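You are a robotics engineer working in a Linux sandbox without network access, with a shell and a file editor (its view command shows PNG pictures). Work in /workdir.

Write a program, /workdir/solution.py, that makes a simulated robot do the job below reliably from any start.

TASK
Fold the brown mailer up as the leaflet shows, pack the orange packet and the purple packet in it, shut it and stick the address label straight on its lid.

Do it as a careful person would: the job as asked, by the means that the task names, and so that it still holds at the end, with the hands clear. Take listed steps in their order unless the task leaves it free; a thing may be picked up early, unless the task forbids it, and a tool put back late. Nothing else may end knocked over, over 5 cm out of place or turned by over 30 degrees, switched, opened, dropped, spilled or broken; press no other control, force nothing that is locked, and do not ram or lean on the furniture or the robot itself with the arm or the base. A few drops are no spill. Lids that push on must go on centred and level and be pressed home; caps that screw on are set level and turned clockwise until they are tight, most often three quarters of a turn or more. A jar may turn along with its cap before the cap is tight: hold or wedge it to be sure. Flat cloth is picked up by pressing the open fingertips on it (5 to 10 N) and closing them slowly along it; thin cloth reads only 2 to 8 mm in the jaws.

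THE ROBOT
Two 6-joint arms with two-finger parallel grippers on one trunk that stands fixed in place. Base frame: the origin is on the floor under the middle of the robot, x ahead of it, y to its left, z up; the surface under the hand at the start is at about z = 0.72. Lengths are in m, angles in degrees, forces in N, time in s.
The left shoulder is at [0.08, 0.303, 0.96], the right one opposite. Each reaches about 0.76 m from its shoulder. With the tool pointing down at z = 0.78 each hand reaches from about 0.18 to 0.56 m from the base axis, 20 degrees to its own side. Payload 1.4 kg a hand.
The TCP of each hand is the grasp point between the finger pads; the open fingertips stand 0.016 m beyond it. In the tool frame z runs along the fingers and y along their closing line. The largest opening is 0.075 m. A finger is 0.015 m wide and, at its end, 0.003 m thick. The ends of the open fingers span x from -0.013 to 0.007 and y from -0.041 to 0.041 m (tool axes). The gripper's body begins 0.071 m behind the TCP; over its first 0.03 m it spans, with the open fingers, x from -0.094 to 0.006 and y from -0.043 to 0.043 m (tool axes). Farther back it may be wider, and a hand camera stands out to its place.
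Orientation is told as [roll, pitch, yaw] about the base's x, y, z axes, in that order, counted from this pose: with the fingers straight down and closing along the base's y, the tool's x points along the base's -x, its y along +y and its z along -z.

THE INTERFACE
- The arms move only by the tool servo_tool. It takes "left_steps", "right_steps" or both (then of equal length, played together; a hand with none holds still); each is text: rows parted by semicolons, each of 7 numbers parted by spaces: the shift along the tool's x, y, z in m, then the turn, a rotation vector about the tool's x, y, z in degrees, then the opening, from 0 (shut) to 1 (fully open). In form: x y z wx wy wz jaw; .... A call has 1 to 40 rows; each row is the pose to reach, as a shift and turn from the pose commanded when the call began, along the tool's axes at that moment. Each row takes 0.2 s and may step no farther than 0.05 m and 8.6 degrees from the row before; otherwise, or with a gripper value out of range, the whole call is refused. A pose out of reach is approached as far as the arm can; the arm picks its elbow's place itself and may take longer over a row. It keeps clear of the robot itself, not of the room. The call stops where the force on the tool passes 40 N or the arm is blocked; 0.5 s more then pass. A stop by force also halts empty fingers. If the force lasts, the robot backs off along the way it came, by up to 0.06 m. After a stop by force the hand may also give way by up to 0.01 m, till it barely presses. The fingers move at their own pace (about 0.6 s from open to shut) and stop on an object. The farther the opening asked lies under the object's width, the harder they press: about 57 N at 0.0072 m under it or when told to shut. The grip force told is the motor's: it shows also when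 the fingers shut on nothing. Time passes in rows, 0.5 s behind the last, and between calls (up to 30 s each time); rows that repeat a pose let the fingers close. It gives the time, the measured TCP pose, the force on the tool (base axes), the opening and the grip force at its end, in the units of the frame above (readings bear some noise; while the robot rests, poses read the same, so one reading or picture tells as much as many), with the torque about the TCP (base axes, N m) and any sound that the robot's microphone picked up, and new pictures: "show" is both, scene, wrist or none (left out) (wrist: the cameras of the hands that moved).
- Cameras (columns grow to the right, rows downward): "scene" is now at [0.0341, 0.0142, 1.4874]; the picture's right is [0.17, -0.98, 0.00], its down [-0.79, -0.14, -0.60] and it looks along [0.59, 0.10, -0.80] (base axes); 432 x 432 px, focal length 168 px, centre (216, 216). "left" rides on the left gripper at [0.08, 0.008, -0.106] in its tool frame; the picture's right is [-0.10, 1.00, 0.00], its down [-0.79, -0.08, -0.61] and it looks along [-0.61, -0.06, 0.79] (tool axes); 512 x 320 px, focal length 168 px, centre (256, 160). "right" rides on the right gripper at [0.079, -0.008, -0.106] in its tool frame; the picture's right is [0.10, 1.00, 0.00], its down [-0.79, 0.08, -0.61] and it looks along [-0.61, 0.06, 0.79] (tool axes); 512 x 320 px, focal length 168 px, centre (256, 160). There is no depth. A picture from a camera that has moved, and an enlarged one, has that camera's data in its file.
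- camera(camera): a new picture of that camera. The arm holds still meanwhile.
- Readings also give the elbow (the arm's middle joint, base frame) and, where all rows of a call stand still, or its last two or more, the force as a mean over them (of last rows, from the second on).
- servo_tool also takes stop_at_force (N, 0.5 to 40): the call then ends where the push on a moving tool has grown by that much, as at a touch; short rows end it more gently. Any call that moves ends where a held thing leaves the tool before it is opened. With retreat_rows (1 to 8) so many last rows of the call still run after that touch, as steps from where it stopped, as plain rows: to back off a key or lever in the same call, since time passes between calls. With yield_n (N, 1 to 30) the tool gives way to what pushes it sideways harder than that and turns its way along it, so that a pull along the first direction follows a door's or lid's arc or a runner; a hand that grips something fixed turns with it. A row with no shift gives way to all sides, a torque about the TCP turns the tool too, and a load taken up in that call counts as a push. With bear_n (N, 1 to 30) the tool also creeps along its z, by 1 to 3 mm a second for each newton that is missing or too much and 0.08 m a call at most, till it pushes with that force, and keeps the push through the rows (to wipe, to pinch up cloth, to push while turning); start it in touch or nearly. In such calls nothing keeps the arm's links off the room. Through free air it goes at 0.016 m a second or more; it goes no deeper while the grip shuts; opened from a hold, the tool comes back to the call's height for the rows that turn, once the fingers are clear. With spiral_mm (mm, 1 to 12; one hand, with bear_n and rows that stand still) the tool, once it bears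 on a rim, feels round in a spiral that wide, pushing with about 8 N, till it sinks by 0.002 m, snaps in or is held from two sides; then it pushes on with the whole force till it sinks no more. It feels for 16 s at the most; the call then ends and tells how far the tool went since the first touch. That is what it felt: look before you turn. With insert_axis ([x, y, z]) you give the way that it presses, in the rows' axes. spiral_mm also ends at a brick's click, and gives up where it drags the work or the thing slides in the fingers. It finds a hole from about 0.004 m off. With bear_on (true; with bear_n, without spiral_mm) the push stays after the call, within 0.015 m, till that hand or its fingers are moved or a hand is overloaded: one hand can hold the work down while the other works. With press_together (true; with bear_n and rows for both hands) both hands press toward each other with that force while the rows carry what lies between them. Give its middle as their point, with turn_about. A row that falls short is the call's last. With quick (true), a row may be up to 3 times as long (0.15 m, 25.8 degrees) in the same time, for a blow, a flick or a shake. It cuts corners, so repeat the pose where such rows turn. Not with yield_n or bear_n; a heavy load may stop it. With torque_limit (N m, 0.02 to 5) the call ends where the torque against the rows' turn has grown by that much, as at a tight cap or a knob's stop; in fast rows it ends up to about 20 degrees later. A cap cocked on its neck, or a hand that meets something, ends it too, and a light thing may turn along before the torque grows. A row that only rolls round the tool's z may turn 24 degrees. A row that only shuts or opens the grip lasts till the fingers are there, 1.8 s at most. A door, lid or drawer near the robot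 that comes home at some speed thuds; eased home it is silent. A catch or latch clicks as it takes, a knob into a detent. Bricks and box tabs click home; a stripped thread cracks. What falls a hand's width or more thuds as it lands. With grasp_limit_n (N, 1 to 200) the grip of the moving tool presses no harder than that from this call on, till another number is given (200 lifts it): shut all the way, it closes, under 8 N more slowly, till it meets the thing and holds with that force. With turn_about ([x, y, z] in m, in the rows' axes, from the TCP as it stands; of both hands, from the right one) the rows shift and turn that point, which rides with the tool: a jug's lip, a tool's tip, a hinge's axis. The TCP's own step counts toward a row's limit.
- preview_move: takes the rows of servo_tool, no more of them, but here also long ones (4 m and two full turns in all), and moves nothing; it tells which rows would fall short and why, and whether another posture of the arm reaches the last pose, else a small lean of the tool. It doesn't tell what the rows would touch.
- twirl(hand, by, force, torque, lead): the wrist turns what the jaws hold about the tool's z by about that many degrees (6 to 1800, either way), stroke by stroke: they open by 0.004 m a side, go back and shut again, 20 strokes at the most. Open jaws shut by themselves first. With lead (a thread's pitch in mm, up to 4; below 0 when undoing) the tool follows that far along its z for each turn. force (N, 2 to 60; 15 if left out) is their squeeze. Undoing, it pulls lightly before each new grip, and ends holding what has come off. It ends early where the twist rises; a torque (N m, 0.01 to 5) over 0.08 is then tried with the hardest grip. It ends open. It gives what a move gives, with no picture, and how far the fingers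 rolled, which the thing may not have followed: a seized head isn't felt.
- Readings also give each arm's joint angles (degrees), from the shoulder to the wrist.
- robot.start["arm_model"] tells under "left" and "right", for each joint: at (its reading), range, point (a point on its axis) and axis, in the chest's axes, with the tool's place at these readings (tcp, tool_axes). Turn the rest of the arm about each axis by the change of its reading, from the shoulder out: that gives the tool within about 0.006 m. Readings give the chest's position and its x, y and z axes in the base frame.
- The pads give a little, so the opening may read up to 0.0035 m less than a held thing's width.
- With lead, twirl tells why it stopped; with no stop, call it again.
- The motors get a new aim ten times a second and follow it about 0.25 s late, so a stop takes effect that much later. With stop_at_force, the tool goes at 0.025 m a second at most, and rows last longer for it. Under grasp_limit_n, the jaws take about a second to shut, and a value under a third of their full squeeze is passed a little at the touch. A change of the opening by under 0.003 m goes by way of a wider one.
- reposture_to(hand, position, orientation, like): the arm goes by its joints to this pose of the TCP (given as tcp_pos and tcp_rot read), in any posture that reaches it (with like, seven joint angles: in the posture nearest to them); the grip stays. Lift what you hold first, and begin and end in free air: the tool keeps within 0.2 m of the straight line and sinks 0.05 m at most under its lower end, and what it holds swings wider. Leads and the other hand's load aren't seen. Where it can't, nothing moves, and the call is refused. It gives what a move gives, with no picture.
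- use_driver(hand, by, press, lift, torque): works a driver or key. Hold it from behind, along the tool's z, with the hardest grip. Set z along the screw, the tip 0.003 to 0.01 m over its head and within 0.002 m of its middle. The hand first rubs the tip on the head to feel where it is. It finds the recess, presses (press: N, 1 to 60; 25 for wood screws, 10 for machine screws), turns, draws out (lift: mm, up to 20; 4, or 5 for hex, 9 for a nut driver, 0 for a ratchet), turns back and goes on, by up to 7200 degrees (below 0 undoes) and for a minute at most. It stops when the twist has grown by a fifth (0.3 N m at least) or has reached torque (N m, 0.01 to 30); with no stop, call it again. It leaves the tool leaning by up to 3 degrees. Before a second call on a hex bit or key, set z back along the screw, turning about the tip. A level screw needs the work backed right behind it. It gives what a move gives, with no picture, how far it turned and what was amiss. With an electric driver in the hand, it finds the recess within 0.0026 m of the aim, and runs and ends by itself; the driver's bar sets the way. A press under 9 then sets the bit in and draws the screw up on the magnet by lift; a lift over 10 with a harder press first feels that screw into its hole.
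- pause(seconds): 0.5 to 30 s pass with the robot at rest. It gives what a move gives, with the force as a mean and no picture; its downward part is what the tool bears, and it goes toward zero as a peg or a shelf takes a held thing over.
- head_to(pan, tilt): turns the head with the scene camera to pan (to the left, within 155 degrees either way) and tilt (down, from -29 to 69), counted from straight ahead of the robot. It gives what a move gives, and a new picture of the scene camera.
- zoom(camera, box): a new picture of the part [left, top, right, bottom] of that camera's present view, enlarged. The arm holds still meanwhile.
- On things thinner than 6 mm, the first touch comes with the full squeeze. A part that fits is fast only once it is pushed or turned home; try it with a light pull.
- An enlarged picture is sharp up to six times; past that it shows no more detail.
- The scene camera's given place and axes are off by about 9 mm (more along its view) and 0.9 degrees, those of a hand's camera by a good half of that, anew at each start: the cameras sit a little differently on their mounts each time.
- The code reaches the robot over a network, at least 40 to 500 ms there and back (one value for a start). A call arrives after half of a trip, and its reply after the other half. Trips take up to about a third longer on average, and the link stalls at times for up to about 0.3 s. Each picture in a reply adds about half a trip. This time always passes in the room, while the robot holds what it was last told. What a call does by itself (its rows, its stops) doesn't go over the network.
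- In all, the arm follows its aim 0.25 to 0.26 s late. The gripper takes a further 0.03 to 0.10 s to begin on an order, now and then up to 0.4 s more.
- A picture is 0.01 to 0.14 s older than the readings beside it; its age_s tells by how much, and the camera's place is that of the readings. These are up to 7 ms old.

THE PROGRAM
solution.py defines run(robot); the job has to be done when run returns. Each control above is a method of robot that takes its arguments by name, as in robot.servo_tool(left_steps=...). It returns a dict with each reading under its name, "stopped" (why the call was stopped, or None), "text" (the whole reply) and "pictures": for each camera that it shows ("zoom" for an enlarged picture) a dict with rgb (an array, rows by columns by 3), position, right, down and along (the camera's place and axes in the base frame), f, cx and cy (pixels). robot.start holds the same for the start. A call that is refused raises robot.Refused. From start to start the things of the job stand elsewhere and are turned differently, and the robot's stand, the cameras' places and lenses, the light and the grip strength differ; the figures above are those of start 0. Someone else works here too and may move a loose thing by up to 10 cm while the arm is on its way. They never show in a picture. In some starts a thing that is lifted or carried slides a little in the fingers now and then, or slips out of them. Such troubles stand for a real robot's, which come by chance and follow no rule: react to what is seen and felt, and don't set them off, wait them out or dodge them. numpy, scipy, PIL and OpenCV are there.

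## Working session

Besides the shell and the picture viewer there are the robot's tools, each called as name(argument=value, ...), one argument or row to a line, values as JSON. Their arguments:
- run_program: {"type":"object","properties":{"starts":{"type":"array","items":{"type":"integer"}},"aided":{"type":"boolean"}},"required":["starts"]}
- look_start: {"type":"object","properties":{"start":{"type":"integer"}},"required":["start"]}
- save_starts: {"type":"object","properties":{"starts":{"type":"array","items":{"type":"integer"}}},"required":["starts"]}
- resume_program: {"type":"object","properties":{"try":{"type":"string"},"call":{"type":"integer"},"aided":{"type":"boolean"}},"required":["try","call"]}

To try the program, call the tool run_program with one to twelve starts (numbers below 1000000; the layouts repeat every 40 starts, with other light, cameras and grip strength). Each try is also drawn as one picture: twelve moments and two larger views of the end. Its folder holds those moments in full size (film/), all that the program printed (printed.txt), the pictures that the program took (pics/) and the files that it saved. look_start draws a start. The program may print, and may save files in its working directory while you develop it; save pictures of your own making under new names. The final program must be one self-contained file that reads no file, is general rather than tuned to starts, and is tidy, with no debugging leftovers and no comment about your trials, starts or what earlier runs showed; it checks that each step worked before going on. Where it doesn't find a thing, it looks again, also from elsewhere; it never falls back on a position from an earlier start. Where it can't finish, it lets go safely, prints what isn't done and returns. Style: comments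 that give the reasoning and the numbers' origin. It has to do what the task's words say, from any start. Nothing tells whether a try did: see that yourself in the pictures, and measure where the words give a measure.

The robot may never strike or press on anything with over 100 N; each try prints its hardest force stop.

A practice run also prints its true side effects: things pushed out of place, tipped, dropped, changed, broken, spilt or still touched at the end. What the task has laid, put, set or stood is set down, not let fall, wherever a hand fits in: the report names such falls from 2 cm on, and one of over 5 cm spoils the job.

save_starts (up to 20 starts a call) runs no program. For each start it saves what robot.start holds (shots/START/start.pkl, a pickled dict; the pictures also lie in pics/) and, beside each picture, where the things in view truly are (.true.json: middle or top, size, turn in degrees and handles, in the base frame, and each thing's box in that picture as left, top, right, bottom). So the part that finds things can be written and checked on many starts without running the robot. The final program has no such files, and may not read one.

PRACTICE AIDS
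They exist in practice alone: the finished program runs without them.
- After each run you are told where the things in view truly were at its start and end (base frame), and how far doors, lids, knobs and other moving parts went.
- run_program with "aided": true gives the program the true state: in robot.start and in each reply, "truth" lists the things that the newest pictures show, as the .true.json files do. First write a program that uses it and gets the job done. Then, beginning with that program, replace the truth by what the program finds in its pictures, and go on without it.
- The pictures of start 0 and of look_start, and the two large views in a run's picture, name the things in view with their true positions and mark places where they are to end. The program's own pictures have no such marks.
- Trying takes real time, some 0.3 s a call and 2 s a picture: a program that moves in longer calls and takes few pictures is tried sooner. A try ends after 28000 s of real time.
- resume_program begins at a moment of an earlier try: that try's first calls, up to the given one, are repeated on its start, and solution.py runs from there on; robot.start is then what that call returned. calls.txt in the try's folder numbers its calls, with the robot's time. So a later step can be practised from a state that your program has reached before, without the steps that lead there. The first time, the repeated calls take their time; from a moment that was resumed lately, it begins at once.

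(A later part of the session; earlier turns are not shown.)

```bash
cd /workdir && cat src/71_placing.py src/72_walls.py src/74_ears.py
```

```text
# ------------------------------------------------- laying the mailer ready
# All folds are within reach of both arms only when the front wall faces the robot, and the
# floor's middle is 360 to 400 mm ahead of it.

BLANK_MIDDLE = np.array([0, 45.0, 0])
NEAREST = 315                       # with the mailer any nearer, a hand at its front would meet the robot's chest
# Around the mailer, the hands and their cameras come lower than a packet and than the feeder here:
LOW_ROOM = both_halves([(160, -150), (160, -65), (222, -65), (222, 150), (150, 230), (80, 268)])
HIGH_ROOM = both_halves([(265, -150), (295, -110), (295, 45), (268, 135), (238, 200), (150, 240), (60, 278)])


def nearer_hand(y):
    return "left" if y > 0 else "right"


def work_place(table, packets):
    """Where the blank is best folded."""
    # The finger that lifts the front wall must come down either well on the table or well off it.
    ahead = max(382, table.edge + 125) if table.edge < 275 else np.clip(382, table.edge + 62, table.edge + 88)
    turned = Pose(R=rz(-90))
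    on_packets = table.overlap(table.area([outline_at(packet, PACKET_SHAPE) for packet in packets]), [outline_at(turned, LOW_ROOM)])
    cost = (0.1 * table.overlap(table.taken, [outline_at(turned, HIGH_ROOM)]) + 6 * (on_packets > 50) + 0.001 * on_packets
            + ((table.x - ahead) / 3) ** 2 + ((table.y - 30) / 22) ** 2 + 1e4 * (table.x < NEAREST))
    x, y, _ = table.cheapest(cost)
    # The nearer hand does the work on the front and back walls; its end of the mailer is turned toward it.
    return on_table(x, y, -90 + SIDE[nearer_hand(y)] * np.interp(x, (320, 370), (0, 5)))


def sweep(yaw, by):
    """The outlines of the blank as it turns about its middle."""
    return [outline_at(Pose(R=rz(yaw + part)), BLANK_SHAPE - BLANK_MIDDLE[:2]) for part in np.linspace(0, by, 25)]


def turning_place(table, blank, home, packets):
    """Where the blank's middle has room for the turn that is left, and that turn."""
    short, options = wrap(home.yaw - blank.yaw), []
    for by in (short, short - 360 * np.sign(short))[:1 + (abs(short) > 140)]:
        outlines = sweep(blank.yaw, by)
        cost = (0.3 * table.overlap(table.taken, outlines, 15) + 0.006 * table.overlap(table.x < table.edge, outlines)
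                + 0.05 * table.overlap(table.area([outline_at(packet, PACKET_SHAPE) for packet in packets]), outlines, 10)
                + 0.5 * table.distance(blank @ BLANK_MIDDLE) + 0.4 * table.distance(home @ BLANK_MIDDLE) + abs(by))
        options.append((cost.min(), by, table.cheapest(cost)))
    return min(options)[:0:-1]


def pressing_at(hand, point):
    """A hand that presses on a point of the table; far out it leans toward its shoulder."""
    way = point - arm_base(hand)
    ahead, far = atan2(way[1], way[0]), np.interp(np.hypot(*way[:2]), (370, 600), (0, 1))
    return hand_at(point, ahead + SIDE[hand] * 70 * far, 36 * far, ahead + 180)


def drag(rig, paths, press=8.0):
    """Press with shut fingertips, and take what lies under them along each hand's path. The tips
    grip it with a friction of 1, the table with 0.4. They go 20 mm at a time, and after each such
    stage the aim is set anew by how high they lie and how far they trail."""
    rig.move(30, **{hand: [(path[0].shifted(z * Z), 0) for z in (90, 12)] for hand, path in paths.items()})
    rig.move(5, **{hand: path[0].shifted(-4 * Z) for hand, path in paths.items()})
    # The tips creep ahead of what is under them, so they go a little farther than it has to.
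    paths = {hand: path + [path[-1].shifted(unit(path[-1].p - path[-2].p + 1e-9) * min(8, np.linalg.norm(path[-1].p - path[0].p) / 4))]
             for hand, path in paths.items()}
    corners = [{hand: (pose, 0) for hand, pose in zip(paths, poses)} for poses in zip(*paths.values())]
    stages = [stage for start, end in zip(corners, corners[1:]) for stage in steps_between(start, end, 20, 90)]
    extra, ways = {hand: np.zeros(3) for hand in paths}, {}
    stages += stages[-1:] * 2
    for before, stage in zip(corners[:1] + stages, stages):
        goals = {hand: Pose((*pose.p[:2], rig.tip(hand).p[2]), pose.R) for hand, (pose, _) in stage.items()}
        if stage is not before:
            ways = {hand: stage[hand][0].p - before[hand][0].p for hand in paths}
        rig.move(8, **{hand: pushing(hand, goal, extra[hand] + press * (0.4 * ways[hand] / (np.linalg.norm(ways[hand]) + 1) - Z))
                       for hand, goal in goals.items()})
        for hand, goal in goals.items():
            extra[hand] += 0.1 * (goal.p - rig.tip(hand).p) * (1, 1, 0)
            extra[hand] *= min(1, 6 / (np.linalg.norm(extra[hand]) + 1e-9))
    rig.move(15, **{hand: [pushing(hand, rig.tip(hand), -press * Z), rig.tip(hand).shifted(2 * Z),
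                           rig.tip(hand).shifted(90 * Z)] for hand in paths})


def stroke_on_blank(table, blank, middle, by):
    """Both hands' paths that bring the flat blank as far toward `middle` and the turn `by` as one hold allows."""
    start = blank @ Pose(BLANK_MIDDLE)
    poses = [start.toward(Pose(middle, rz(blank.yaw + by)), share) @ Pose(-BLANK_MIDDLE) for share in np.linspace(0, 1, 9)]
    spots = [(0, 225), (0, 170), (0, -80), *both_halves([(165, 0), (115, 0), (100, -78), (100, 78), (92, 165)])]
    tracks = [np.array([pose @ (*spot, CARD) for pose in poses]) for spot in spots]
    options = []
    for left, right in permutations(tracks, 2):
        reach = np.array([np.linalg.norm((track - arm_base(hand))[:, :2], axis=1) for hand, track in zip(HANDS, (left, right))])
        room = np.min([left[:, 1] - right[:, 1] - 170, np.linalg.norm(left - right, axis=1) - 225, 570 - reach.max(0),
                       reach.min(0) - 220, np.minimum(left[:, 0], right[:, 0]) - max(table.edge + 20, 270)], 0)
        count = np.argmin(np.r_[room > 0, False])
        options.append((count, room[:count + 1].min(), left, right))
    count, _, *best = max(options, key=lambda option: option[:2])
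    return {hand: [pressing_at(hand, point) for point in track[:max(count, 3)]] for hand, track in zip(HANDS, best)}


def slide_packet(rig, packet, goal):
    """Draw a packet to `goal` under the fingertips, which reach farther than the jaws."""
    hand = min(HANDS, key=lambda hand: np.linalg.norm(packet.p - arm_base(hand)))
    # Pressed ahead of its middle, the packet would tip over its long edge.
    spot = packet @ (*unit(packet.R.T @ (goal - packet.p) + 1e-9)[:2] * (8, -7), PACKET[2] + 1)
    path = []
    for share in np.linspace(0, 1, 4):
        point = spot + share * (goal - packet.p)
        way = point - arm_base(hand)
        ahead, lean = atan2(way[1], way[0]), np.interp(np.hypot(*way[:2]), (400, 650), (0, 45))
        path.append(hand_at(point, ahead + SIDE[hand] * 80, lean, ahead + 180))
    drag(rig, {hand: path}, 5)
    rig.park(hand)


def clear_packets(rig, table, packets, needed):
    """Slide the packets out of the outlines `needed`, to the nearest free places within reach."""
    for _ in range(5):
        cells = {colour: table.area([outline_at(packet, PACKET_SHAPE)]) for colour, packet in packets.items()}
        in_way = [colour for colour in packets if (cells[colour] * table.area(needed)).sum() > 8]
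        if not in_way:
            return
        colour = max(in_way, key=lambda colour: abs(packets[colour].p[1]))
        packet, other = packets[colour], sum(cells.values()) - cells[colour]
        shape = [outline_at(Pose(R=packet.R), PACKET_SHAPE)]
        reach = np.minimum(*(table.distance(arm_base(hand)) for hand in HANDS))
        cost = (0.3 * table.overlap(table.taken + other + (table.x < table.edge), shape, 20)
                + 0.3 * table.overlap(table.area(needed), shape, 12) + table.distance(packet.p)
                + 2 * np.maximum(reach - 580, 0) + 2 * np.maximum(260 - reach, 0))
        slide_packet(rig, packet, table.cheapest(cost))
        packets |= {colour: find_packet(rig, colour) for colour in packets}


def is_at(box, home, within):
    return abs(box.p[0] - home.p[0]) < within and abs(box.p[1] - home.p[1]) < 1.5 * within and abs(wrap(box.yaw - home.yaw)) < 1 + within / 3


def lay_ready(bench):
    """Turn and slide the flat blank to where it is folded."""
    rig, table, packets = bench.rig, bench.table, bench.packets
    bench.home = home = work_place(table, packets.values())
    for attempt in attempts(16, "the mailer does not slide into place"):
        middle, by = turning_place(table, bench.box, home, packets.values())
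        clear_packets(rig, table, packets, [outline_at(home, LOW_ROOM), outline_at(bench.box, BLANK_SHAPE)])
        if is_at(bench.box, home, 6 + attempt / 2):
            return
        if abs(by) < 20:
            middle = home @ BLANK_MIDDLE
        elif np.linalg.norm(middle - bench.box @ BLANK_MIDDLE) > 35:
            by = 0
        paths = stroke_on_blank(table, bench.box, middle, np.clip(by, -70, 70))
        drag(rig, paths)
        rig.park(*HANDS)
        bench.box, _ = search_blank(rig.table_picture())
        bench.look()
        packets |= {colour: find_packet(rig, colour, packet) for colour, packet in packets.items()}


def square_up(bench, within=10):
    """Slide the partly folded mailer back to its place, by its flat sides or by the tops of its side walls."""
    for attempt in range(3):
        if is_at(bench.box, bench.home, 12 if attempt else within):
            return
        paths = {}
        for hand in HANDS:
            bench.let_go(hand)
            spot = (Pose((79, -15, 57), stance(180, 22, -16)) if bench.side(hand)["outer"] > 80
                    else Pose((160, -8, CARD), stance(180, 4, -3)))
            paths[hand] = [bench.box.toward(bench.home, share) @ bench.mirrored(hand, spot) for share in (0, 0.5, 1)]
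        drag(bench.rig, paths)
        bench.box = bench.home
        bench.go({hand: [ASIDE] for hand in HANDS})
        bench.look()


# ------------------------------------------------------ front and back walls
# Card springs back: a crease keeps only a share of the bend that it was given. It is not
# springy at the end, though, and stays wherever it is left within 20 degrees under that set.

KEPT = 0.6                          # the share of its bend that a crease keeps...
SETTING_S = 8                       # ...after it has been held bent for this long
OVERBEND = 88 / KEPT
OTHER = {"left": "right", "right": "left"}


def hold_down(bench, hand, pose, opening=0.0, way=None, is_held=False, force=14):
    """Pin the mailer to the table with this hand alone. Unless the other hand has it in its jaws
    meanwhile, look before that whether it is still there, and afterwards where it has slid to."""
    way = [(point, opening) for point in (ASIDE, *(way or [pose.shifted(85 * Z)]), pose.shifted(9 * Z))]
    for holder in HANDS:
        bench.let_go(holder)
    for _ in () if is_held else attempts(4, "the mailer does not lie still"):
        square_up(bench, 15)
        bench.go({hand: way[:2]})
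        if not bench.has_moved():
            break
        bench.rig.move(**{hand: bench.rig.aim(hand).shifted(60 * Z)})
    bench.go({hand: way[1:]})
    # The tips bear first, so that leaning on does not drag the mailer.
    bench.go({hand: [(pose.shifted(-2 * Z), opening, -push * Z) for push in (0, force)]}, 5)
    bench.ways_out[hand] = way[-2::-1]
    if not is_held:
        bench.look()


def hold_floor(bench, hand):
    """Let this hand take over the holding, unless it holds the mailer already."""
    if hand not in bench.ways_out or not is_at(bench.box, bench.home, 18):
        hold_down(bench, hand, Pose((22, 13, CARD), stance(182, 34, -15)))


def pinch_up(bench, hand, tilt, lean):
    """Lift the flat front wall with one hand: one finger pins the floor behind the crease, the
    other closes on the wall's edge 65 mm away, and the hand rocks back on the first finger from
    `tilt` to `lean`. Returns the tilt that suits the next pinch."""
    def rocked(angle, width):
        return placed((50, -42, CARD), stance(180, 8, angle), (0, -width / 2, 0))

    press, span, wide = (0, 0, -14), 65, 74
    start, end = rocked(tilt, wide), rocked(lean / 2, span)
    bench.go({hand: [(start.shifted(z * Z), wide) for z in (30, 8)]})
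    bench.go({hand: [(start.shifted(-2 * Z), wide), (start.shifted(-2 * Z), wide, press)]}, 5)
    bench.go({hand: [(rocked(tilt, span), span - 20, press)]}, rest=3, grasp_limit_n=14)
    width = bench.rig.width(hand)
    # If the jaws shut too far, either the pinning finger bore too lightly or the other passed over the edge.
    amiss = (width < span - 3) * (1 if bench.tip(hand).p[1] - width / 2 < -103 else -1.5)
    bench.go({hand: [(rocked(a, span - a / 10), span - 20, press) for a in np.linspace(tilt, lean, 6)[1:]]})
    bench.go({hand: [(end, span - 20, press), (end, wide), (end, wide), (rocked(lean / 3, wide).shifted(10 * Z), wide)]})
    bench.go({hand: [(start.shifted((60, 0, 60)), wide)]}, grasp_limit_n=200)
    return tilt + amiss


def press_over(bench, hand, on_wall, side, most):
    """Press the back (`side` 1) or front (-1) wall on to the angle `most`, which the tips' place tells.
    Its ears meet the flat side panels at 135 degrees and have to bend back, which takes 10 to 20 N."""
    force, outward = 3.0, 0.0
    while force < 22:
        _, y, z = bench.tip(hand).p
        angle = atan2(z - CARD / 2, side * y - 52.5) + 2
        if angle > most - 0.5:
            break
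        normal, along = np.array([(0, -side * sin(angle), cos(angle)), (0, side * cos(angle), sin(angle))])
        # The tips creep along the card under any slanting push, so the push is steered against that.
        outward += 0.1 * (on_wall(angle).p - bench.tip(hand).p) @ along
        force += np.clip((most - angle) / 4, 1.2, 2.5)
        bench.go({hand: [(on_wall(angle + 3), 0, force * normal + outward * along)]}, 8, rest=3)
    bench.rig.wait(SETTING_S)


def on_front_wall(angle):
    """The fingers' side against the wall's edge, or, once it leans in, their tips on its face."""
    depth = np.interp(angle, (35, 60, 105, 150), (18, 20, 13, 10))
    wall, axes = folded("front", {"front": angle}), stance(180, 28, np.interp(angle, (105, 150), (0, -8)))
    if angle < 102:
        return placed(wall @ (40, -107.2, 0), axes, flank(-1, depth))
    return placed(wall @ (40, depth - 107.2, 0), axes, flank(-1, 0) + (angle > 135) * front_edge(0))


def draw_front_wall_up(bench, hand, rest):
    """Low down, the wall's edge only rises by friction, with a finger that pushes hard on it. This
    is done beside the thumb notch, nearly in line with the holding hand, or the mailer would turn."""
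    def on_edge(angle, clear=0.0):
        edge = folded("front", {"front": angle}) @ (24, -107.2 - clear, 0)
        return placed(edge, stance(180, 20, lean), flank(-1, min(depth + max(angle - 45, 0) / 2.5, 20)))

    # The finger leans under the edge as far as the robot's chest lets it.
    lean, depth = np.interp(bench.box.p[0], (312, 370), (6, -11)), min(54.7 * sin(rest) - 4, 16)
    bench.go({hand: [on_edge(rest, 8).shifted(z * Z) for z in (50, 12)]})
    bench.go({hand: [on_edge(rest, 8), on_edge(rest)] + [(on_edge(a), 0, np.interp(a, (30, 88), (9, 5)) * Y)
                                                         for a in (rest, *np.linspace(rest, 88, 8))]}, 7, rest=10)
    bench.go({hand: [on_edge(70), on_edge(45, 8), on_edge(45, 8).shifted(45 * Z), ASIDE]}, 20)


def push_front_wall(bench, hand, rest, most):
    start = on_front_wall(rest).shifted(-12 * Y)
    bench.go({hand: [start.shifted(50 * Z), start]})
    bench.go({hand: [(on_front_wall(a), 0, 3.5 * np.array((0, sin(max(a, 80)), cos(max(a, 80)))))
                     for a in np.arange(140, rest, -14)[::-1]]}, 8)
    press_over(bench, hand, on_front_wall, -1, most)
    end = on_front_wall(70)
    bench.go({hand: [on_front_wall(120), on_front_wall(95), end, end.shifted(50 * Z), ASIDE]}, 20)


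def raise_front_wall(bench):
    hand, most, tilt, enough = nearer_hand(bench.home.p[1]), OVERBEND, -3, 14
    for attempt in attempts(16, "the front wall does not stay up"):
        rest = bench.angles["front"]
        if rest > 84.5 - (most - OVERBEND) / 5:
            break
        if rest < enough:
            bench.let_go(OTHER[hand])
            square_up(bench, 22)
            tilt, enough = pinch_up(bench, hand, tilt, 33 if attempt else 26), 14
            bench.look(hand, {"front": 15})
            continue
        if OTHER[hand] not in bench.ways_out or not is_at(bench.box, bench.home, 24):
            hold_down(bench, OTHER[hand], Pose((46, 48, CARD), stance(180, 40, -1)), 64)
        if rest < 36:
            draw_front_wall_up(bench, hand, rest)
            bench.look(hand, {"front": 48})
            # If the finger has missed the edge, another pinch has to lift it higher.
            enough = 23
        else:
            push_front_wall(bench, hand, rest, most)
            most += np.clip((87 - bench.look(hand, {"front": 89})["front"]) / KEPT, 0, 5)
    bench.let_go(OTHER[hand])
    square_up(bench, 9)


def on_wing_edge(angle, depth, clear=0.0, sag=0.0):
    """The fingers at the wing's far edge, by which the lid and the back wall are lifted as one."""
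    wing = folded("wing", {"back": angle, "lid": sag})
    axes = stance(*blend(angle, {8: (70, -5, -30), 22: (75, 0, -42), 32: (78, 5, -42), 55: (80, 10, -30), 100: (85, 12, -5)}))
    if angle > 90:
        return placed(wing @ (86, 198 - depth, -clear), axes, front_edge(0))
    return placed(wing @ (86, 198 + clear, 0), axes, front_edge(depth))


def swing_back_wall(bench, hand, rest):
    bench.go({hand: [on_wing_edge(rest + 12, 0, 20).shifted(60 * X), on_wing_edge(rest, 0, 15),
                     on_wing_edge(rest, 30, 12), on_wing_edge(rest, 30)]}, 15)
    bench.go({hand: [(on_wing_edge(a, np.interp(a, (rest, 90), (30, 22)), sag=7), 0, -1.5 * Y)
                     for a in np.linspace(rest, 140, 10)]}, 8)
    bench.rig.wait(SETTING_S)
    bench.go({hand: [*(on_wing_edge(a, 22) for a in (125, 110, 95, 80, 70)), on_wing_edge(70, 0).shifted(70 * X)]})


def on_back_wall(angle, force=0.0):
    axes = stance(*blend(angle, {65: (90, 48, 15), 90: (90, 45, 8), 130: (90, 25, -5)}))
    pose = placed(folded("back", {"back": angle}) @ (55, 97, 0), axes, front_edge(0))
    return pose, 0, force * np.array((0, -sin(angle), cos(angle)))


def push_back_wall(bench, hand, rest, most):
    behind = on_back_wall(min(rest, 82) - 12)[0]
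    way = [Pose((165, 40, 115), stance(100, 30, -10)), Pose(behind.p + (90, 16, 22), stance(90, 35, -5)),
           Pose(behind.p + (40, 12, 12), stance(90, 45, 5)), behind]
    bench.go({hand: way})
    bench.go({hand: [on_back_wall(a, 3) for a in np.arange(136, rest, -14)[::-1]]}, 8)
    press_over(bench, hand, lambda angle: on_back_wall(angle)[0], 1, most)
    bench.go({hand: [on_back_wall(a) for a in np.arange(most - 20, 80, -20)] + way[::-1] + [ASIDE]}, 15)


def break_back_crease(bench):
    """No finger gets under the flat lid. So the back wall is pinned, and the floor is lifted
    by the front wall instead; once the floor is down again, the lid stands off the table."""
    def gripping(lift, depth=25):
        front = bench.angles["front"] - min(lift / 3, 18)
        wall = crease("back", lift).inverse() @ folded("front", {"front": front})
        return Pose(wall @ (50, depth - 107.2, CARD / 2), wall.R @ rx(90) @ stance(180, 29, 0))

    hand = nearer_hand(bench.home.p[1])
    for _ in attempts(3, "the back wall does not lift"):
        hold_down(bench, OTHER[hand], Pose((48, 76, CARD), stance(180, 32, -4)))
        bench.go({hand: [(gripping(0, depth), 36) for depth in (-25, 25)]})
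        bench.go({hand: [gripping(0)]}, rest=3)
        bench.go({hand: [(gripping(a), 0, 3 * np.array((0, sin(a), cos(a)))) for a in range(8, 49, 8)]}, 12, rest=22)
        bench.go({hand: [gripping(a) for a in (38, 28)]}, 15)
        bench.let_go(OTHER[hand])
        # The work so far has pushed the mailer away, maybe with its flap against something.
        bench.box = bench.box.shifted(np.clip(bench.home.p[0] - bench.box.p[0], -25, -3) * X)
        bench.go({hand: [gripping(a) for a in (24, 10, 0)]}, 12)
        # The lid outweighs the floor. It is about to swing over it, too, so the flat side is held.
        hold_down(bench, OTHER[hand], Pose((174, 0, CARD), stance(90, 0, -12)), 30, is_held=True)
        bench.go({hand: [(gripping(0, depth), 30) for depth in (25, 25, -25)] + [ASIDE]})
        if bench.look(hand, {"back": 28})["back"] > 14:
            break


def raise_back_wall(bench):
    def clutter(hand):
        """What stands where the camera of this hand would come, as it holds its side."""
        return (bench.table.taken * bench.table.area([outline_at(bench.box, -SIDE[hand] * rectangle(220, 345, -45, 45))])).sum()

    hand, most, rest = nearer_hand(bench.home.p[1]), OVERBEND, bench.angles["back"]
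    for _ in attempts(4, "the back wall does not swing up"):
        if rest > 62:
            break
        swing_back_wall(bench, hand, rest)
        rest = bench.look(hand, {"back": 78})["back"]
    bench.go({hand: [ASIDE]})
    bench.let_go(OTHER[hand])
    # Pressing the wall over would turn the mailer, unless the holding fingers stand far apart.
    holder = min(OTHER[hand], hand, key=clutter)
    for attempt in attempts(6, "the back wall does not stay up"):
        if rest > 86.5 - attempt / 2:
            break
        if holder not in bench.ways_out or not is_at(bench.box, bench.home, 18):
            hold_down(bench, holder, Pose((157, 0, CARD), stance(180, 39, 0)), 72, force=16)
        push_back_wall(bench, OTHER[holder], bench.angles["back"], most)
        rest = bench.look(bent={"back": 89})["back"]
        most += np.clip((88 - rest) / KEPT, 0, 4)
    bench.let_go(holder)


# -------------------------------------------------------------------- ears

# Strokes that turn an ear in: the side from which the hand comes and to which it leaves, and by
# the ear's angle, the stance in which only the fingertips touch the card. The wing above the
# back ear is in the way, so that ear is pushed half way from behind it and then from in front.
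EAR_STROKES = {
    "back ear": [((45, 0, 30), {-40: (90, 45, 10), 0: (90, 45, 10), 40: (88, 50, 5), 70: (82, 56, -8), 110: (80, 60, -16)}),
                 ((10, -20, 70), {30: (172, 34, -26), 90: (180, 42, -26), 154: (190, 42, -20)})],
    "front ear": [((10, 0, 70), {-40: (180, 20, -24), 0: (180, 20, -24), 45: (180, 38, -14), 90: (165, 44, -10),
                                 154: (145, 46, -4)})]}


def turn_ear(bench, hand, ear):
    """The tip pushes low on the ear; higher up it would tip the wall over instead."""
    side = 1 if ear == "back ear" else -1

    def on_ear(angle, force=0.0):
        along, inward = np.array([(cos(angle), -side * sin(angle), 0), (-sin(angle), -side * cos(angle), 0)])
        height = np.interp(angle, (40, 75, 140), (8, 20, 15))
        return Pose((80, side * 52.5, height) + 36 * along - 5 * inward, stance(*blend(angle, stroke))), 0, force * inward

    def leaving(angle):
        pose = on_ear(angle)[0]
        return [pose, Pose(pose.p + away, pose.toward(ASIDE, 0.3).R)]

    for away, stroke in EAR_STROKES[ear]:
        first, last = min(stroke), max(stroke)
        if first < 0:
            first = min(first, int(bench.side(hand)[ear]) - 22)
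        bench.go({hand: leaving(first)[::-1]})
        bench.go({hand: [on_ear(a, 3 if a < 60 else 2) for a in range(first + 25, last, 18)]}, 8)
        bench.follow(hand, [on_ear(last, 2)])
        bench.rig.wait(SETTING_S if last > 150 else 2)
        bench.go({hand: [on_ear(a * last) for a in (0.85, 0.7, 0.55)] + leaving(0.45 * last - 10)}, 15)


def turn_ears(bench, hand):
    hold_floor(bench, OTHER[hand])
    for _ in attempts(4, f"the {hand} ears do not stay turned in"):
        ears = [ear for ear in EAR_STROKES if bench.side(hand)[ear] < 78]
        if not ears:
            break
        for ear in ears:
            turn_ear(bench, hand, ear)
        bench.go({hand: [ASIDE]})
        bench.look(hand, dict.fromkeys(ears, 90))
```

```bash
cd /workdir && cat src/78_flaps.py src/80_packets.py src/85_lid.py src/88_label.py src/90_job.py src/40_blank.py
```

```text
# --------------------------------------------------------------- lid wings

def bend_wing(bench, hand, most):
    lid = bench.side(hand)

    def on_wing(angle, force=0.0):
        wing = folded("wing", lid | {"wing": angle})
        axes = stance(*blend(angle, {-40: (150, 55, 5), 0: (150, 55, 0), 60: (150, 58, -20), 160: (150, 61, -34)}))
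        return Pose(wing @ (104, 143, -4), axes), 0, force * wing.R[:, 2]

    start, end = on_wing(-45)[0], on_wing(60)[0]
    bench.go({hand: [Pose(start.p + (50, -5, 10), start.toward(ASIDE, 0.5).R), start]})
    bench.go({hand: [on_wing(a, 4 if a < 60 else 3) for a in range(-20, 151, 24)]}, 8)
    bench.follow(hand, [on_wing(most, 3)])
    bench.rig.wait(SETTING_S)
    bench.go({hand: [on_wing(a) for a in (140, 115, 90)] + [end, ASIDE]}, 15)


def fold_wing(bench, hand):
    held = Pose((1, -9, CARD), stance(188, 27, -5))
    hold_down(bench, OTHER[hand], held, way=[held.shifted((0, -50, 80)), held.shifted((0, -10, 60))])
    for attempt in attempts(3, f"the {hand} wing does not stay folded"):
        bend_wing(bench, hand, 165 + 4 * attempt)
        if bench.look(hand, {"wing": 94})["wing"] > 84:
            break
    bench.let_go(OTHER[hand])


# ----------------------------------------------------------------- packets

GENTLE_GRIP_N = 6                   # the full squeeze crushes a packet


def reach_room(hand, tip):
    """Like joint_room, but an elbow that is nearly straight has only millimetres left."""
    return min(joint_room(hand, tip), inverse(hand, tip)[2] - JOINT_LOW[2] - 13)


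def packet_grip(bench, packet):
    """The hand, and its pose in the packet's frame, that suit both the pick and the mailer best."""
    options = []
    for hand, frame, lean in product(HANDS, (packet, packet @ Pose(R=rz(180))), range(15, 31, 5)):
        grip = hand_at((-8, 0, 5), 0, lean, 180)
        laid = bench.box @ Pose(R=rz(90 - 90 * SIDE[hand]))
        room = min(reach_room(hand, pose @ grip) for pose in (frame, frame.shifted(60 * Z), laid))
        options.append((min(room, 25) - abs(lean - 22) / 10, hand, frame, grip))
    return max(options, key=lambda option: option[0])


def carry_in(bench, hand, frame, grip, layer):
    """Take the packet at `frame` and lay it in the tray. The hand comes in from the front, under the wings."""
    def packet_at(x, y, z):
        return bench.box @ Pose((-x * SIDE[hand], y, z), rx(9) @ rz(90 - 90 * SIDE[hand]))

    def holding(x, y, z):
        return packet_at(x, y, z) @ grip

    rig, pick, level = bench.rig, frame @ grip, CARD + layer * PACKET[2] + 3
    rig.move(15, **{hand: pick})
    rig.move(rest=5, grasp_limit_n=GENTLE_GRIP_N, **{hand: (pick, 0)})
    if abs(rig.width(hand) - PACKET[1]) > 6:
        rig.move(15, **{hand: [(pick, FULL_OPENING), pick.shifted(70 * Z)]})
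    else:
        # It is carried low, so that it would not fall far. The wrist cannot roll through a yaw of 180.
        lifted, waiting = frame.shifted(32 * Z), packet_at(200, -60, 32)
        halfway = Pose((lifted.p + waiting.p) / 2, rz((lifted.yaw + waiting.yaw) / 2))
        rig.move(20, **{hand: [pose @ grip for pose in (lifted, halfway, waiting)]})
        bench.has_moved()
        beside, ahead, high, low = holding(165, -60, 75), holding(-4, -60, 75), holding(-4, -14, 70), holding(-4, 0, level)
        rig.move(20, **{hand: [holding(175, -60, 32), beside]})
        if rig.width(hand) > PACKET[1] - 6:
            rig.move(20, **{hand: [ahead, high]})
            rig.move(10, rest=2, **{hand: [holding(-4, -4, level + 12), low]})
            rig.move(rest=2, **{hand: (low, 56)})
            rig.move(12, **{hand: [holding(-4, -3, level + 20), (high, 10), ahead, beside]})
    rig.move(grasp_limit_n=200, **{hand: (rig.aim(hand).shifted(30 * Z), FULL_OPENING)})
    rig.park(hand)


def is_packed(bench, colour, layer):
    """Whether the packet's top shows against the card, and well within the walls."""
    picture = bench.rig.close_up(bench.box.p, 110)
    packet, contrast = match_outline(picture, coloured(picture, colour, 1), PACKET_SHAPE, (CARD + (layer + 1) * PACKET[2],),
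                                     (0, 0), (45, 35), 1.5, range(0, 180, 5), bench.box)
    return contrast > 0.17 and (abs(outline_at(bench.box.inverse() @ packet, PACKET_SHAPE)) < (78, 54)).all()


def pack(bench, colour, layer):
    rig = bench.rig
    rig.park(*HANDS)
    for _ in attempts(7, f"the {colour} packet does not go in"):
        packet = find_packet(rig, colour)
        room, hand, frame, grip = packet_grip(bench, packet)
        if room < 4:
            slide_packet(rig, packet, packet.p + 80 * unit(bench.box @ (-250, 0, 0) - packet.p))
            continue
        rig.move(35, **{hand: ((frame @ grip).shifted(70 * Z), FULL_OPENING)})
        # From above it, the hand's own camera tells whether the packet is still there.
        picture = rig.hand_picture(hand)
        frame, contrast = match_outline(picture, coloured(picture, colour), PACKET_SHAPE, (0, PACKET[2]), frame.p, (15, 15), 1,
                                        frame.yaw + np.arange(-9, 10, 1.5))
        if contrast < 0.6:
            rig.park(hand)
            continue
        carry_in(bench, hand, frame, grip, layer)
        bench.look()
        if is_packed(bench, colour, layer):
            return


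# ----------------------------------------------------------------- the lid

SIDE_VIEW = Pose((160, -35, 205), stance(150, 28, -12))


def fence_in(bench, hand):
    """Stand the open fingers behind the back wall, the lower one on the table: the packed tray
    cannot be held down any more, and this keeps it from being pushed away."""
    stand = placed((48, 57, 0), stance(90, 45, 7), (6, -35 - 3.3, 0))
    hold_down(bench, hand, stand, 70, [stand.shifted((115, 16, 30)), stand.shifted((0, 12, 10))])


def crease_lid(bench, hand, lid):
    """Break the tuck flap's crease and the lid's, in one grip on the flap."""
    def gripping(angle, tuck=0.0, depth=30):
        flap = folded("tuck", lid | {"lid": angle, "tuck": tuck})
        return Pose(flap @ (0, 257.7 - depth, CARD / 2), flap.R @ rx(-90) @ stance(180, 34, 0))

    up = lid["lid"]
    bench.go({hand: [(gripping(up, 0, -15).shifted((80, -70, 0)), 40), (gripping(up, 0, -15).shifted(30 * X), 40), (gripping(up), 40)]})
    bench.go({hand: [gripping(up)]}, rest=3)
    bench.go({hand: [(gripping(5, a).shifted(3 * Y), 0, (0, 2, -4)) for a in range(11, 72, 15)]}, 8, rest=20)
    bench.go({hand: [(gripping(a, 74 - a).shifted(3 * Y), 0, (0, 1, -4)) for a in range(15, 66, 10)]}, 10, rest=25)
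    bench.go({hand: [(gripping(a, 74 - a).shifted(3 * Y), 0, (0, 1, -1)) for a in (55, 45, 36)]}, 12)
    bench.go({hand: [(gripping(36, 38, depth).shifted(3 * Y), 24) for depth in (30, 30, -14)]}, 15)


def fold_tuck(bench, hand, lid):
    """Push the flap's edge toward the lid's hinge: that bends the flap without shutting the lid."""
    def on_edge(angle, tuck, push=0.0, clear=0.0):
        edge = folded("tuck", lid | {"lid": angle, "tuck": tuck}) @ (-12, 257.7 + clear, 0)
        way = unit(folded("back", lid) @ (-12, 107.2, 0) - edge)
        lean = min(20, 252 - lid["back"] - angle - tuck)
        return placed(edge, rx(-lean) @ stance(180, 34, 0), flank(-1, 9)), 0, push * (way - 0.2 * Z)

    start = on_edge(lid["lid"], lid["tuck"], clear=14)[0]
    bench.go({hand: [start.shifted((60, -25, 35)), start.shifted((0, -12, 15)), start]}, 15)
    for tuck in np.linspace(lid["tuck"], 120, 7)[1:]:
        bench.follow(hand, [on_edge(np.interp(tuck, (lid["tuck"], 70), (lid["lid"], 46)), tuck, 7)])
    bench.rig.wait(SETTING_S)
    end = on_edge(42, 55, clear=10)[0]
    bench.go({hand: [on_edge(44, tuck) for tuck in (105, 85, 70)] + [end, end.shifted(50 * Z)]}, 12)


def shut_lid(bench, hand, lid):
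    """The front fingertip steers the flap in behind the front wall while the rear one lowers the lid."""
    def fingers(y, z, opening, lean, push=0.0, down=0.0):
        pose = placed((-12, y + hinge, z), rx(lean) @ stance(180, 30, 0), (6, opening / 2, 0))
        return pose, opening, np.array((0, push, -down))

    hinge = 54.7 * cos(lid["back"]) - 2
    bench.go({hand: [fingers(-36, 175, 46, 0), fingers(-36, 145, 46, 0)]})
    for w in ((-38, 119, 46, 0, 2, 3), (-37, 101, 46, 8, 3, 5), (-36, 80, 46, 16, 4, 5), (-38, 70, 46, 19, 4, 5), (-42, 62, 46, 20, 3, 5)):
        bench.follow(hand, [fingers(*w)])
    for w in ((-62, 67, 62, 10, 0, 4), (-78, 64, 72, 5, 0, 4), (-86, 57, 72, 0, 0, 6), (-86, 57, 72, 0, 0, 12)):
        bench.go({hand: [fingers(*w)]}, 7, rest=3)
    bench.rig.wait(SETTING_S)
    bench.go({hand: [fingers(-86, 58, 72, 0), fingers(-86, 120, 72, 0)]}, 10)


def shut_mailer(bench, hand="right"):
    def measure(lid, tuck):
        """From above, the lid's angles hardly show, so the hand looks at them from the side."""
        here, opening = bench.tip(hand), bench.rig.arms[hand].opening
        bench.go({hand: [(Pose((*here.p[:2], max(here.p[2] + 15, 175)), here.R), opening), (SIDE_VIEW, opening)]})
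        bench.look(hand, {"lid": lid, "tuck": tuck}, camera=hand)
        bench.has_moved()
        return bench.side(hand)

    fence_in(bench, OTHER[hand])
    lid = bench.side(hand)
    for _ in attempts(3, "the lid does not fold"):
        crease_lid(bench, hand, lid)
        lid = measure(36, 26)
        if lid["lid"] > 20 and lid["tuck"] > 12:
            break
    for _ in attempts(6, "the lid does not stay shut"):
        if lid["tuck"] < 55:
            fold_tuck(bench, hand, lid)
            lid = measure(36, 70)
        else:
            shut_lid(bench, hand, lid)
            lid = measure(92, 86)
        if lid["back"] + lid["lid"] > 172:
            break
    bench.let_go(OTHER[hand])
    for side in HANDS:
        bench.lock(side, {"front": 88, "back": 89, "lid": 92, "tuck": 86, "wing": 92})


# --------------------------------------------------------------- the label
# Its frame stands on the table under its middle; it is fed out toward -y.

LID_HEIGHT = 55.5
LABEL_PLACE = Pose((18, 1, 0))      # on the lid, a little right of its middle, as in the leaflet
LABEL_PITCH = 50                    # flatter than this, the gripper's body would meet the table
LABEL_BITE = 14                     # how much of the label lies between the pads


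def holding_label(frame, grip, y, z, opening=0.0, pitch=LABEL_PITCH, depth=0.0):
    """The waypoint that has the lower pad at (0, y, z) of `frame`, `depth` from its tip, and the label
    pointing along +y and `pitch` degrees down. `grip` is the hand's pose in the label's frame."""
    return frame @ Pose((0, y, z), rx(-pitch)) @ grip.shifted((0, 35 - LABEL_BITE + depth, opening / 2)), opening


def label_grip(hand, label):
    """Fingers one above the other, turned aside in the label's plane if the robot's stand is in the way."""
    def grip(swing):
        return Pose((0, LABEL_BITE - 35, 0), rz(swing) @ rx(-90) @ rz(90 - 90 * SIDE[hand]))

    def merit(swing):
        poses = [holding_label(label, grip(swing), y, FEEDER_HEIGHT + z)[0] for y, z in ((-50, -10), (-15, 5), (0, 85))]
        # The corners of the gripper's body, of its camera and of the wrist have to stay beyond x = 130.
        nearest = min((pose @ [(-94, 0, -122), (100, 0, -148), (-44, 0, -205)])[:, 0].min() for pose in poses)
        return min(*(reach_room(hand, pose) for pose in poses), (nearest - 130) / 2, 14) - abs(swing) / 8

    return grip(max(range(-30, 31, 10), key=merit))


def take_label(rig, hand, label):
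    """The label's free end stands 21 mm out from the feeder. The lower finger bends it up, so that
    the hand can grip it from above, and the hand peels the rest off the backing."""
    def under_edge(angle, opening, back=0.0, up=0.0):
        return holding_label(label, grip, -14 - 21 * cos(angle) - back, FEEDER_HEIGHT + 21 * sin(angle) + up, opening, depth=LABEL_BITE)

    for _ in attempts(4, "the label does not stay where it was seen"):
        label = find_label(rig, label)
        grip = label_grip(hand, label)
        rig.move(25, **{hand: under_edge(0, 36, 22, 60)})
        picture = rig.hand_picture(hand)
        _, contrast = match_outline(picture, white(picture), LABEL_SHAPE, (FEEDER_HEIGHT,), label.p, (8, 8), 0.7,
                                    label.yaw + np.arange(-5, 6))
        if contrast > 0.5:
            break
        rig.park(hand)
    rig.move(20, **{hand: under_edge(0, 36, 22)})
    rig.settle(hand, *under_edge(0, 36, 4))
    rig.move(6, **{hand: [under_edge(angle, 36) for angle in (0, 25, LABEL_PITCH)]})
    rig.move(6, rest=3, **{hand: under_edge(LABEL_PITCH, 0)})
    rig.move(5, **{hand: [under_edge(LABEL_PITCH, 0, -y, z) for y, z in ((5, 15), (12, 30), (15, 50), (15, 80))]})
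    return grip


def see_label(rig, plane, height=0.0):
    """The label's pose in a plane, near that plane's origin, or None."""
    picture = rig.close_up(plane @ (0, 0, height), 130)
    pose, contrast = match_outline(picture, white(picture), LABEL_SHAPE, (height,), (0, 0), (35, 35), 0.7, range(-30, 31), plane)
    return pose if contrast > 0.6 else None


def lay_label(bench, hand, grip):
    """The label hangs straight on from the pads, 56 mm of it. Its far edge is set on the lid first,
    and the rest laid down from there. The other hand presses that end on and then holds the
    mailer, which weighs less than it takes to peel the lower finger off the glue."""
    def holding(y, z, *more):
        return holding_label(bench.box @ LABEL_PLACE, grip, y, LID_HEIGHT + z, *more)

    rig, helper = bench.rig, OTHER[hand]
    middle = bench.mirrored(helper, LABEL_PLACE).p + LID_HEIGHT * Z
    far_end, behind = Pose(middle + 21 * Y, stance(180, 24, 4)), Pose(middle + (10, 43, 0), stance(150, 48, 23))
    rig.move(20, **{hand: holding(-4, 60)})
    for y, z in ((-4, 42), (-14, 27), (-19, 14), (-21, 7)):
        rig.settle(hand, *holding(y, z))
    bench.go({helper: [(far_end.shifted(by), 8) for by in ((100, 10, 60), (0, 0, 40), (0, 0, 12))]})
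    bench.go({helper: [(far_end, 8)] + [(far_end.shifted(-2 * Z), 8, -6 * Z)] * 4 + [(far_end.shifted(10 * Z), 8)]}, 5)
    hold_down(bench, helper, behind, way=[behind.shifted(25 * Z)], is_held=True, force=7)
    rig.move(6, **{hand: [holding(-23, 5, opening, pitch) for pitch, opening in ((60, 10), (75, 20), (85, 20))]
                   + [holding(-52, 8, 24, 85), holding(-62, 20, 24, 80)]})
    rig.move(20, **{hand: holding(-75, 70, 24, 65)})
    rig.park(hand)
    bench.let_go(helper)


def press_label(bench, hand, label):
    """Dab it down all over; wiping would drag the mailer along."""
    spots = [bench.mirrored(hand, label @ Pose((0, y, LID_HEIGHT))).p for y in (0, 10, 20, 29, -10, -20, -29)]
    for opening in (8, 42):
        poses = [Pose(spot, stance(90, 0, -20)) for spot in spots]
        bench.go({hand: [(poses[0].shifted(30 * Z), opening)]})
        bench.has_moved()
        bench.go({hand: [(pose.shifted(z * Z), opening, -force * Z) for pose in poses
                         for z, force in ((7, 0), (0, 5), (0, 5), (7, 0))]}, 8)
    bench.go({hand: [poses[0].shifted(60 * Z)]})


def stick_label(bench):
    rig, held = bench.rig, None
    rig.park(*HANDS)
    label = find_label(rig)
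    hand = nearer_hand(label.p[1])
    # The wrist only rolls far enough if the mailer's front is turned toward that shoulder.
    bench.home = on_table(max(400, bench.table.edge + 75), 25 * SIDE[hand], -90 - 26 * SIDE[hand])
    for _ in attempts(4, "the label does not go on"):
        bench.look()
        square_up(bench, 16)
        rig.park(*HANDS)
        # A label that was held and is not on the lid may still be on the finger.
        if not held:
            grip = take_label(rig, hand, label)
        # Held nearly level, the label shows the scene camera how it sits in the fingers.
        rig.move(20, **{hand: [holding_label(bench.box @ LABEL_PLACE, grip, -16, z, pitch=pitch)
                               for z, pitch in ((150, LABEL_PITCH), (90, 20))]})
        held = see_label(rig, rig.tip(hand) @ grip.inverse())
        if held:
            bench.look()
            lay_label(bench, hand, held.inverse() @ rig.tip(hand))
        rig.park(*HANDS)
        bench.look()
        stuck = see_label(rig, bench.box @ LABEL_PLACE, LID_HEIGHT + 2)
        if stuck:
            break
    press_label(bench, hand, bench.box.inverse() @ stuck)
    rig.park(hand)


# ----------------------------------------------------------------- the job

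def survey(bench):
    rig = bench.rig
    bench.box = find_bearings(rig)
    bench.packets = {colour: find_packet(rig, colour) for colour in PACKET_TINTS}
    loose = [outline_at(packet, PACKET_SHAPE) for packet in bench.packets.values()]
    bench.table = Table(rig.table_picture(), loose + [outline_at(bench.box, BLANK_SHAPE)])


def lay_square(bench):
    """With its lid up, the mailer can lie farther back, and it has to suit both hands alike."""
    bench.home = on_table(max(372, bench.table.edge + 48), bench.home.p[1], -90)
    square_up(bench)


def recentre(bench):
    """The tray needs less room than the blank did, so it can go where the lid is easiest to reach."""
    bench.home = on_table(max(392, bench.table.edge + 66), np.clip(bench.box.p[1], 5, 55), -92)
    square_up(bench, 12)


STEPS = [("find the things", survey),
         ("lay the mailer ready", lay_ready),
         ("raise the front wall", raise_front_wall),
         ("lift the back wall", break_back_crease),
         ("raise the back wall", raise_back_wall),
         ("square the mailer up", lay_square),
         ("turn the right ears in", turn_ears, "right"),
         ("turn the left ears in", turn_ears, "left"),
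         ("raise the left wall", raise_side, "left"),
         ("roll the left wall over", roll_side, "left"),
         ("raise the right wall", raise_side, "right"),
         ("roll the right wall over", roll_side, "right"),
         ("square the tray up", recentre),
         ("fold the right wing", fold_wing, "right"),
         ("fold the left wing", fold_wing, "left"),
         ("pack the orange packet", pack, "orange", 0),
         ("pack the purple packet", pack, "purple", 1),
         ("shut the lid", shut_mailer),
         ("stick the label on", stick_label)]


def withdraw(bench, hand):
    """Set down what the hand still carries, let go, and take the hand up and away."""
    rig = bench.rig
    bench.let_go(hand)
    if rig.width(hand) > rig.arms[hand].opening + PACKET[1] / 2:
        rig.move(5, stop_at_force=8, **{hand: rig.tip(hand).shifted(-80 * Z)})
    here, opening = rig.tip(hand), min(rig.width(hand) + 25, FULL_OPENING)
    rig.move(15, **{hand: [(here, opening), here.shifted(max(0, TABLE_Z + 200 - here.p[2]) * Z)]})
    rig.park(hand)


def run(robot):
    bench = Bench(Rig(robot))
    for done, (_, step, *arguments) in enumerate(STEPS):
        try:
            step(bench, *arguments)
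        except (Failed, robot.Refused) as trouble:
            print(f"Stopped because {trouble}. Not done: " + ", ".join(name for name, *_ in STEPS[done:]))
            for hand in sorted(HANDS, key=lambda hand: hand in bench.ways_out):
                with suppress(robot.Refused):
                    withdraw(bench, hand)
            return
# --------------------------------------------------------------- the blank
# The mailer's frame: origin on the table under the middle of its floor, x toward the
# right wall, y toward the lid. Sizes are measured on pictures of the flat blank.

CARD = 3.0
SLOT = [(74.3, 16.5), (74.3, 38.5), (78.7, 38.5), (78.7, 16.5), (74.3, 16.5)]
# Cut edges of the right half, with the card to their left. The narrow slits are left out.
HALF_OUTLINE = [
    [(10, -107), (80, -107)], [(80, -105.2), (102, -103.7), (127.8, -90), (127.8, -59)],
    [(128, -54), (138.2, -54)], [(138.2, -50), (197.7, -47), (197.7, -38)],
    [(197.7, -17), (197.7, 17)], [(197.7, 38), (197.7, 47), (138.2, 50)], [(138.2, 54), (128, 54)],
    [(127.8, 59), (127.8, 90), (102, 103.7), (80, 105.2)], [(117.5, 153), (117.5, 186), (72, 202.5)],
    [(67, 211), (67, 235)], [(45, 257.7), (0, 257.7)],
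    SLOT, [(x, -y) for x, y in SLOT[::-1]]]
BLANK_EDGES = ([[(x, y, CARD / 2) for x, y in line] for line in HALF_OUTLINE]
               + [[(-x, y, CARD / 2) for x, y in line[::-1]] for line in HALF_OUTLINE])
BLANK_SHAPE = both_halves([
    (80, -107), (102, -104), (128, -90), (128, -54), (138, -54), (198, -47), (198, 47), (138, 54), (128, 54),
    (128, 90), (102, 104), (76, 108), (98, 124), (117.5, 153), (117.5, 186), (72, 203), (67, 240), (50, 258)])


def search_blank(picture):
    """Rough pose of the flat blank, and how well (up to 1) its shape matches there."""
    return match_outline(picture, picture.card > 0, BLANK_SHAPE, (0,), WORK_MIDDLE, WORK_REACH, 4, range(0, 360, 4))


def find_cut_edges(picture, points, directions, pose, reach):
    """Where, within `reach` pixels of each expected edge point, card gives way to the mat."""
    pixels, normals = edge_in_picture(picture, points, directions, pose)
    offsets = np.arange(-reach - 2, reach + 2.01, 0.25)
    probes = pixels[:, None] + normals[:, None] * offsets[:, None]
    red, redness = sample(picture.smooth[..., 0], probes), sample(picture.redness, probes)
    inside = picture.holds(pixels)
    if inside.sum() < 20:
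        return pixels, normals, np.zeros(len(pixels), bool)
    mat, card = np.percentile(redness[inside], [10, 85])
    step = ((red[:, 5:-11] - red[:, 11:-5]) * (redness[:, :-16] > 0.3 * mat + 0.7 * card)
            * (np.minimum(redness[:, 16:], redness[:, 12:-4]) < 0.4 * mat + 0.6 * card))
    found = pixels + normals * offsets[8:-8][step.argmax(1)][:, None]
    return found, normals, inside & (step.max(1) > 8)


def camera_from_edges(picture, pose, edges=BLANK_EDGES, reaches=(25, 15, 8, 4, 3)):
    """The camera's pose in the mailer's frame, refined from `pose`, and how many points fit."""
    points, directions = points_along(edges, 2.5, 2)
    fitting = 0
    for reach in reaches:
        found, normals, good = find_cut_edges(picture, points, directions, pose, reach)
        if good.sum() < 20:
            return pose, 0

        def moved(v):
            return Pose(pose.p + v[:3], turn(v[3:]) @ pose.R)

        def misses(v):
            return ((picture.project(points[good], moved(v)) - found[good]) * normals[good]).sum(1)

        fit = least_squares(misses, np.zeros(6), loss="cauchy", f_scale=reach / 6)
        pose, fitting = moved(fit.x), int((abs(fit.fun) < 1).sum())
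    return pose, fitting
```

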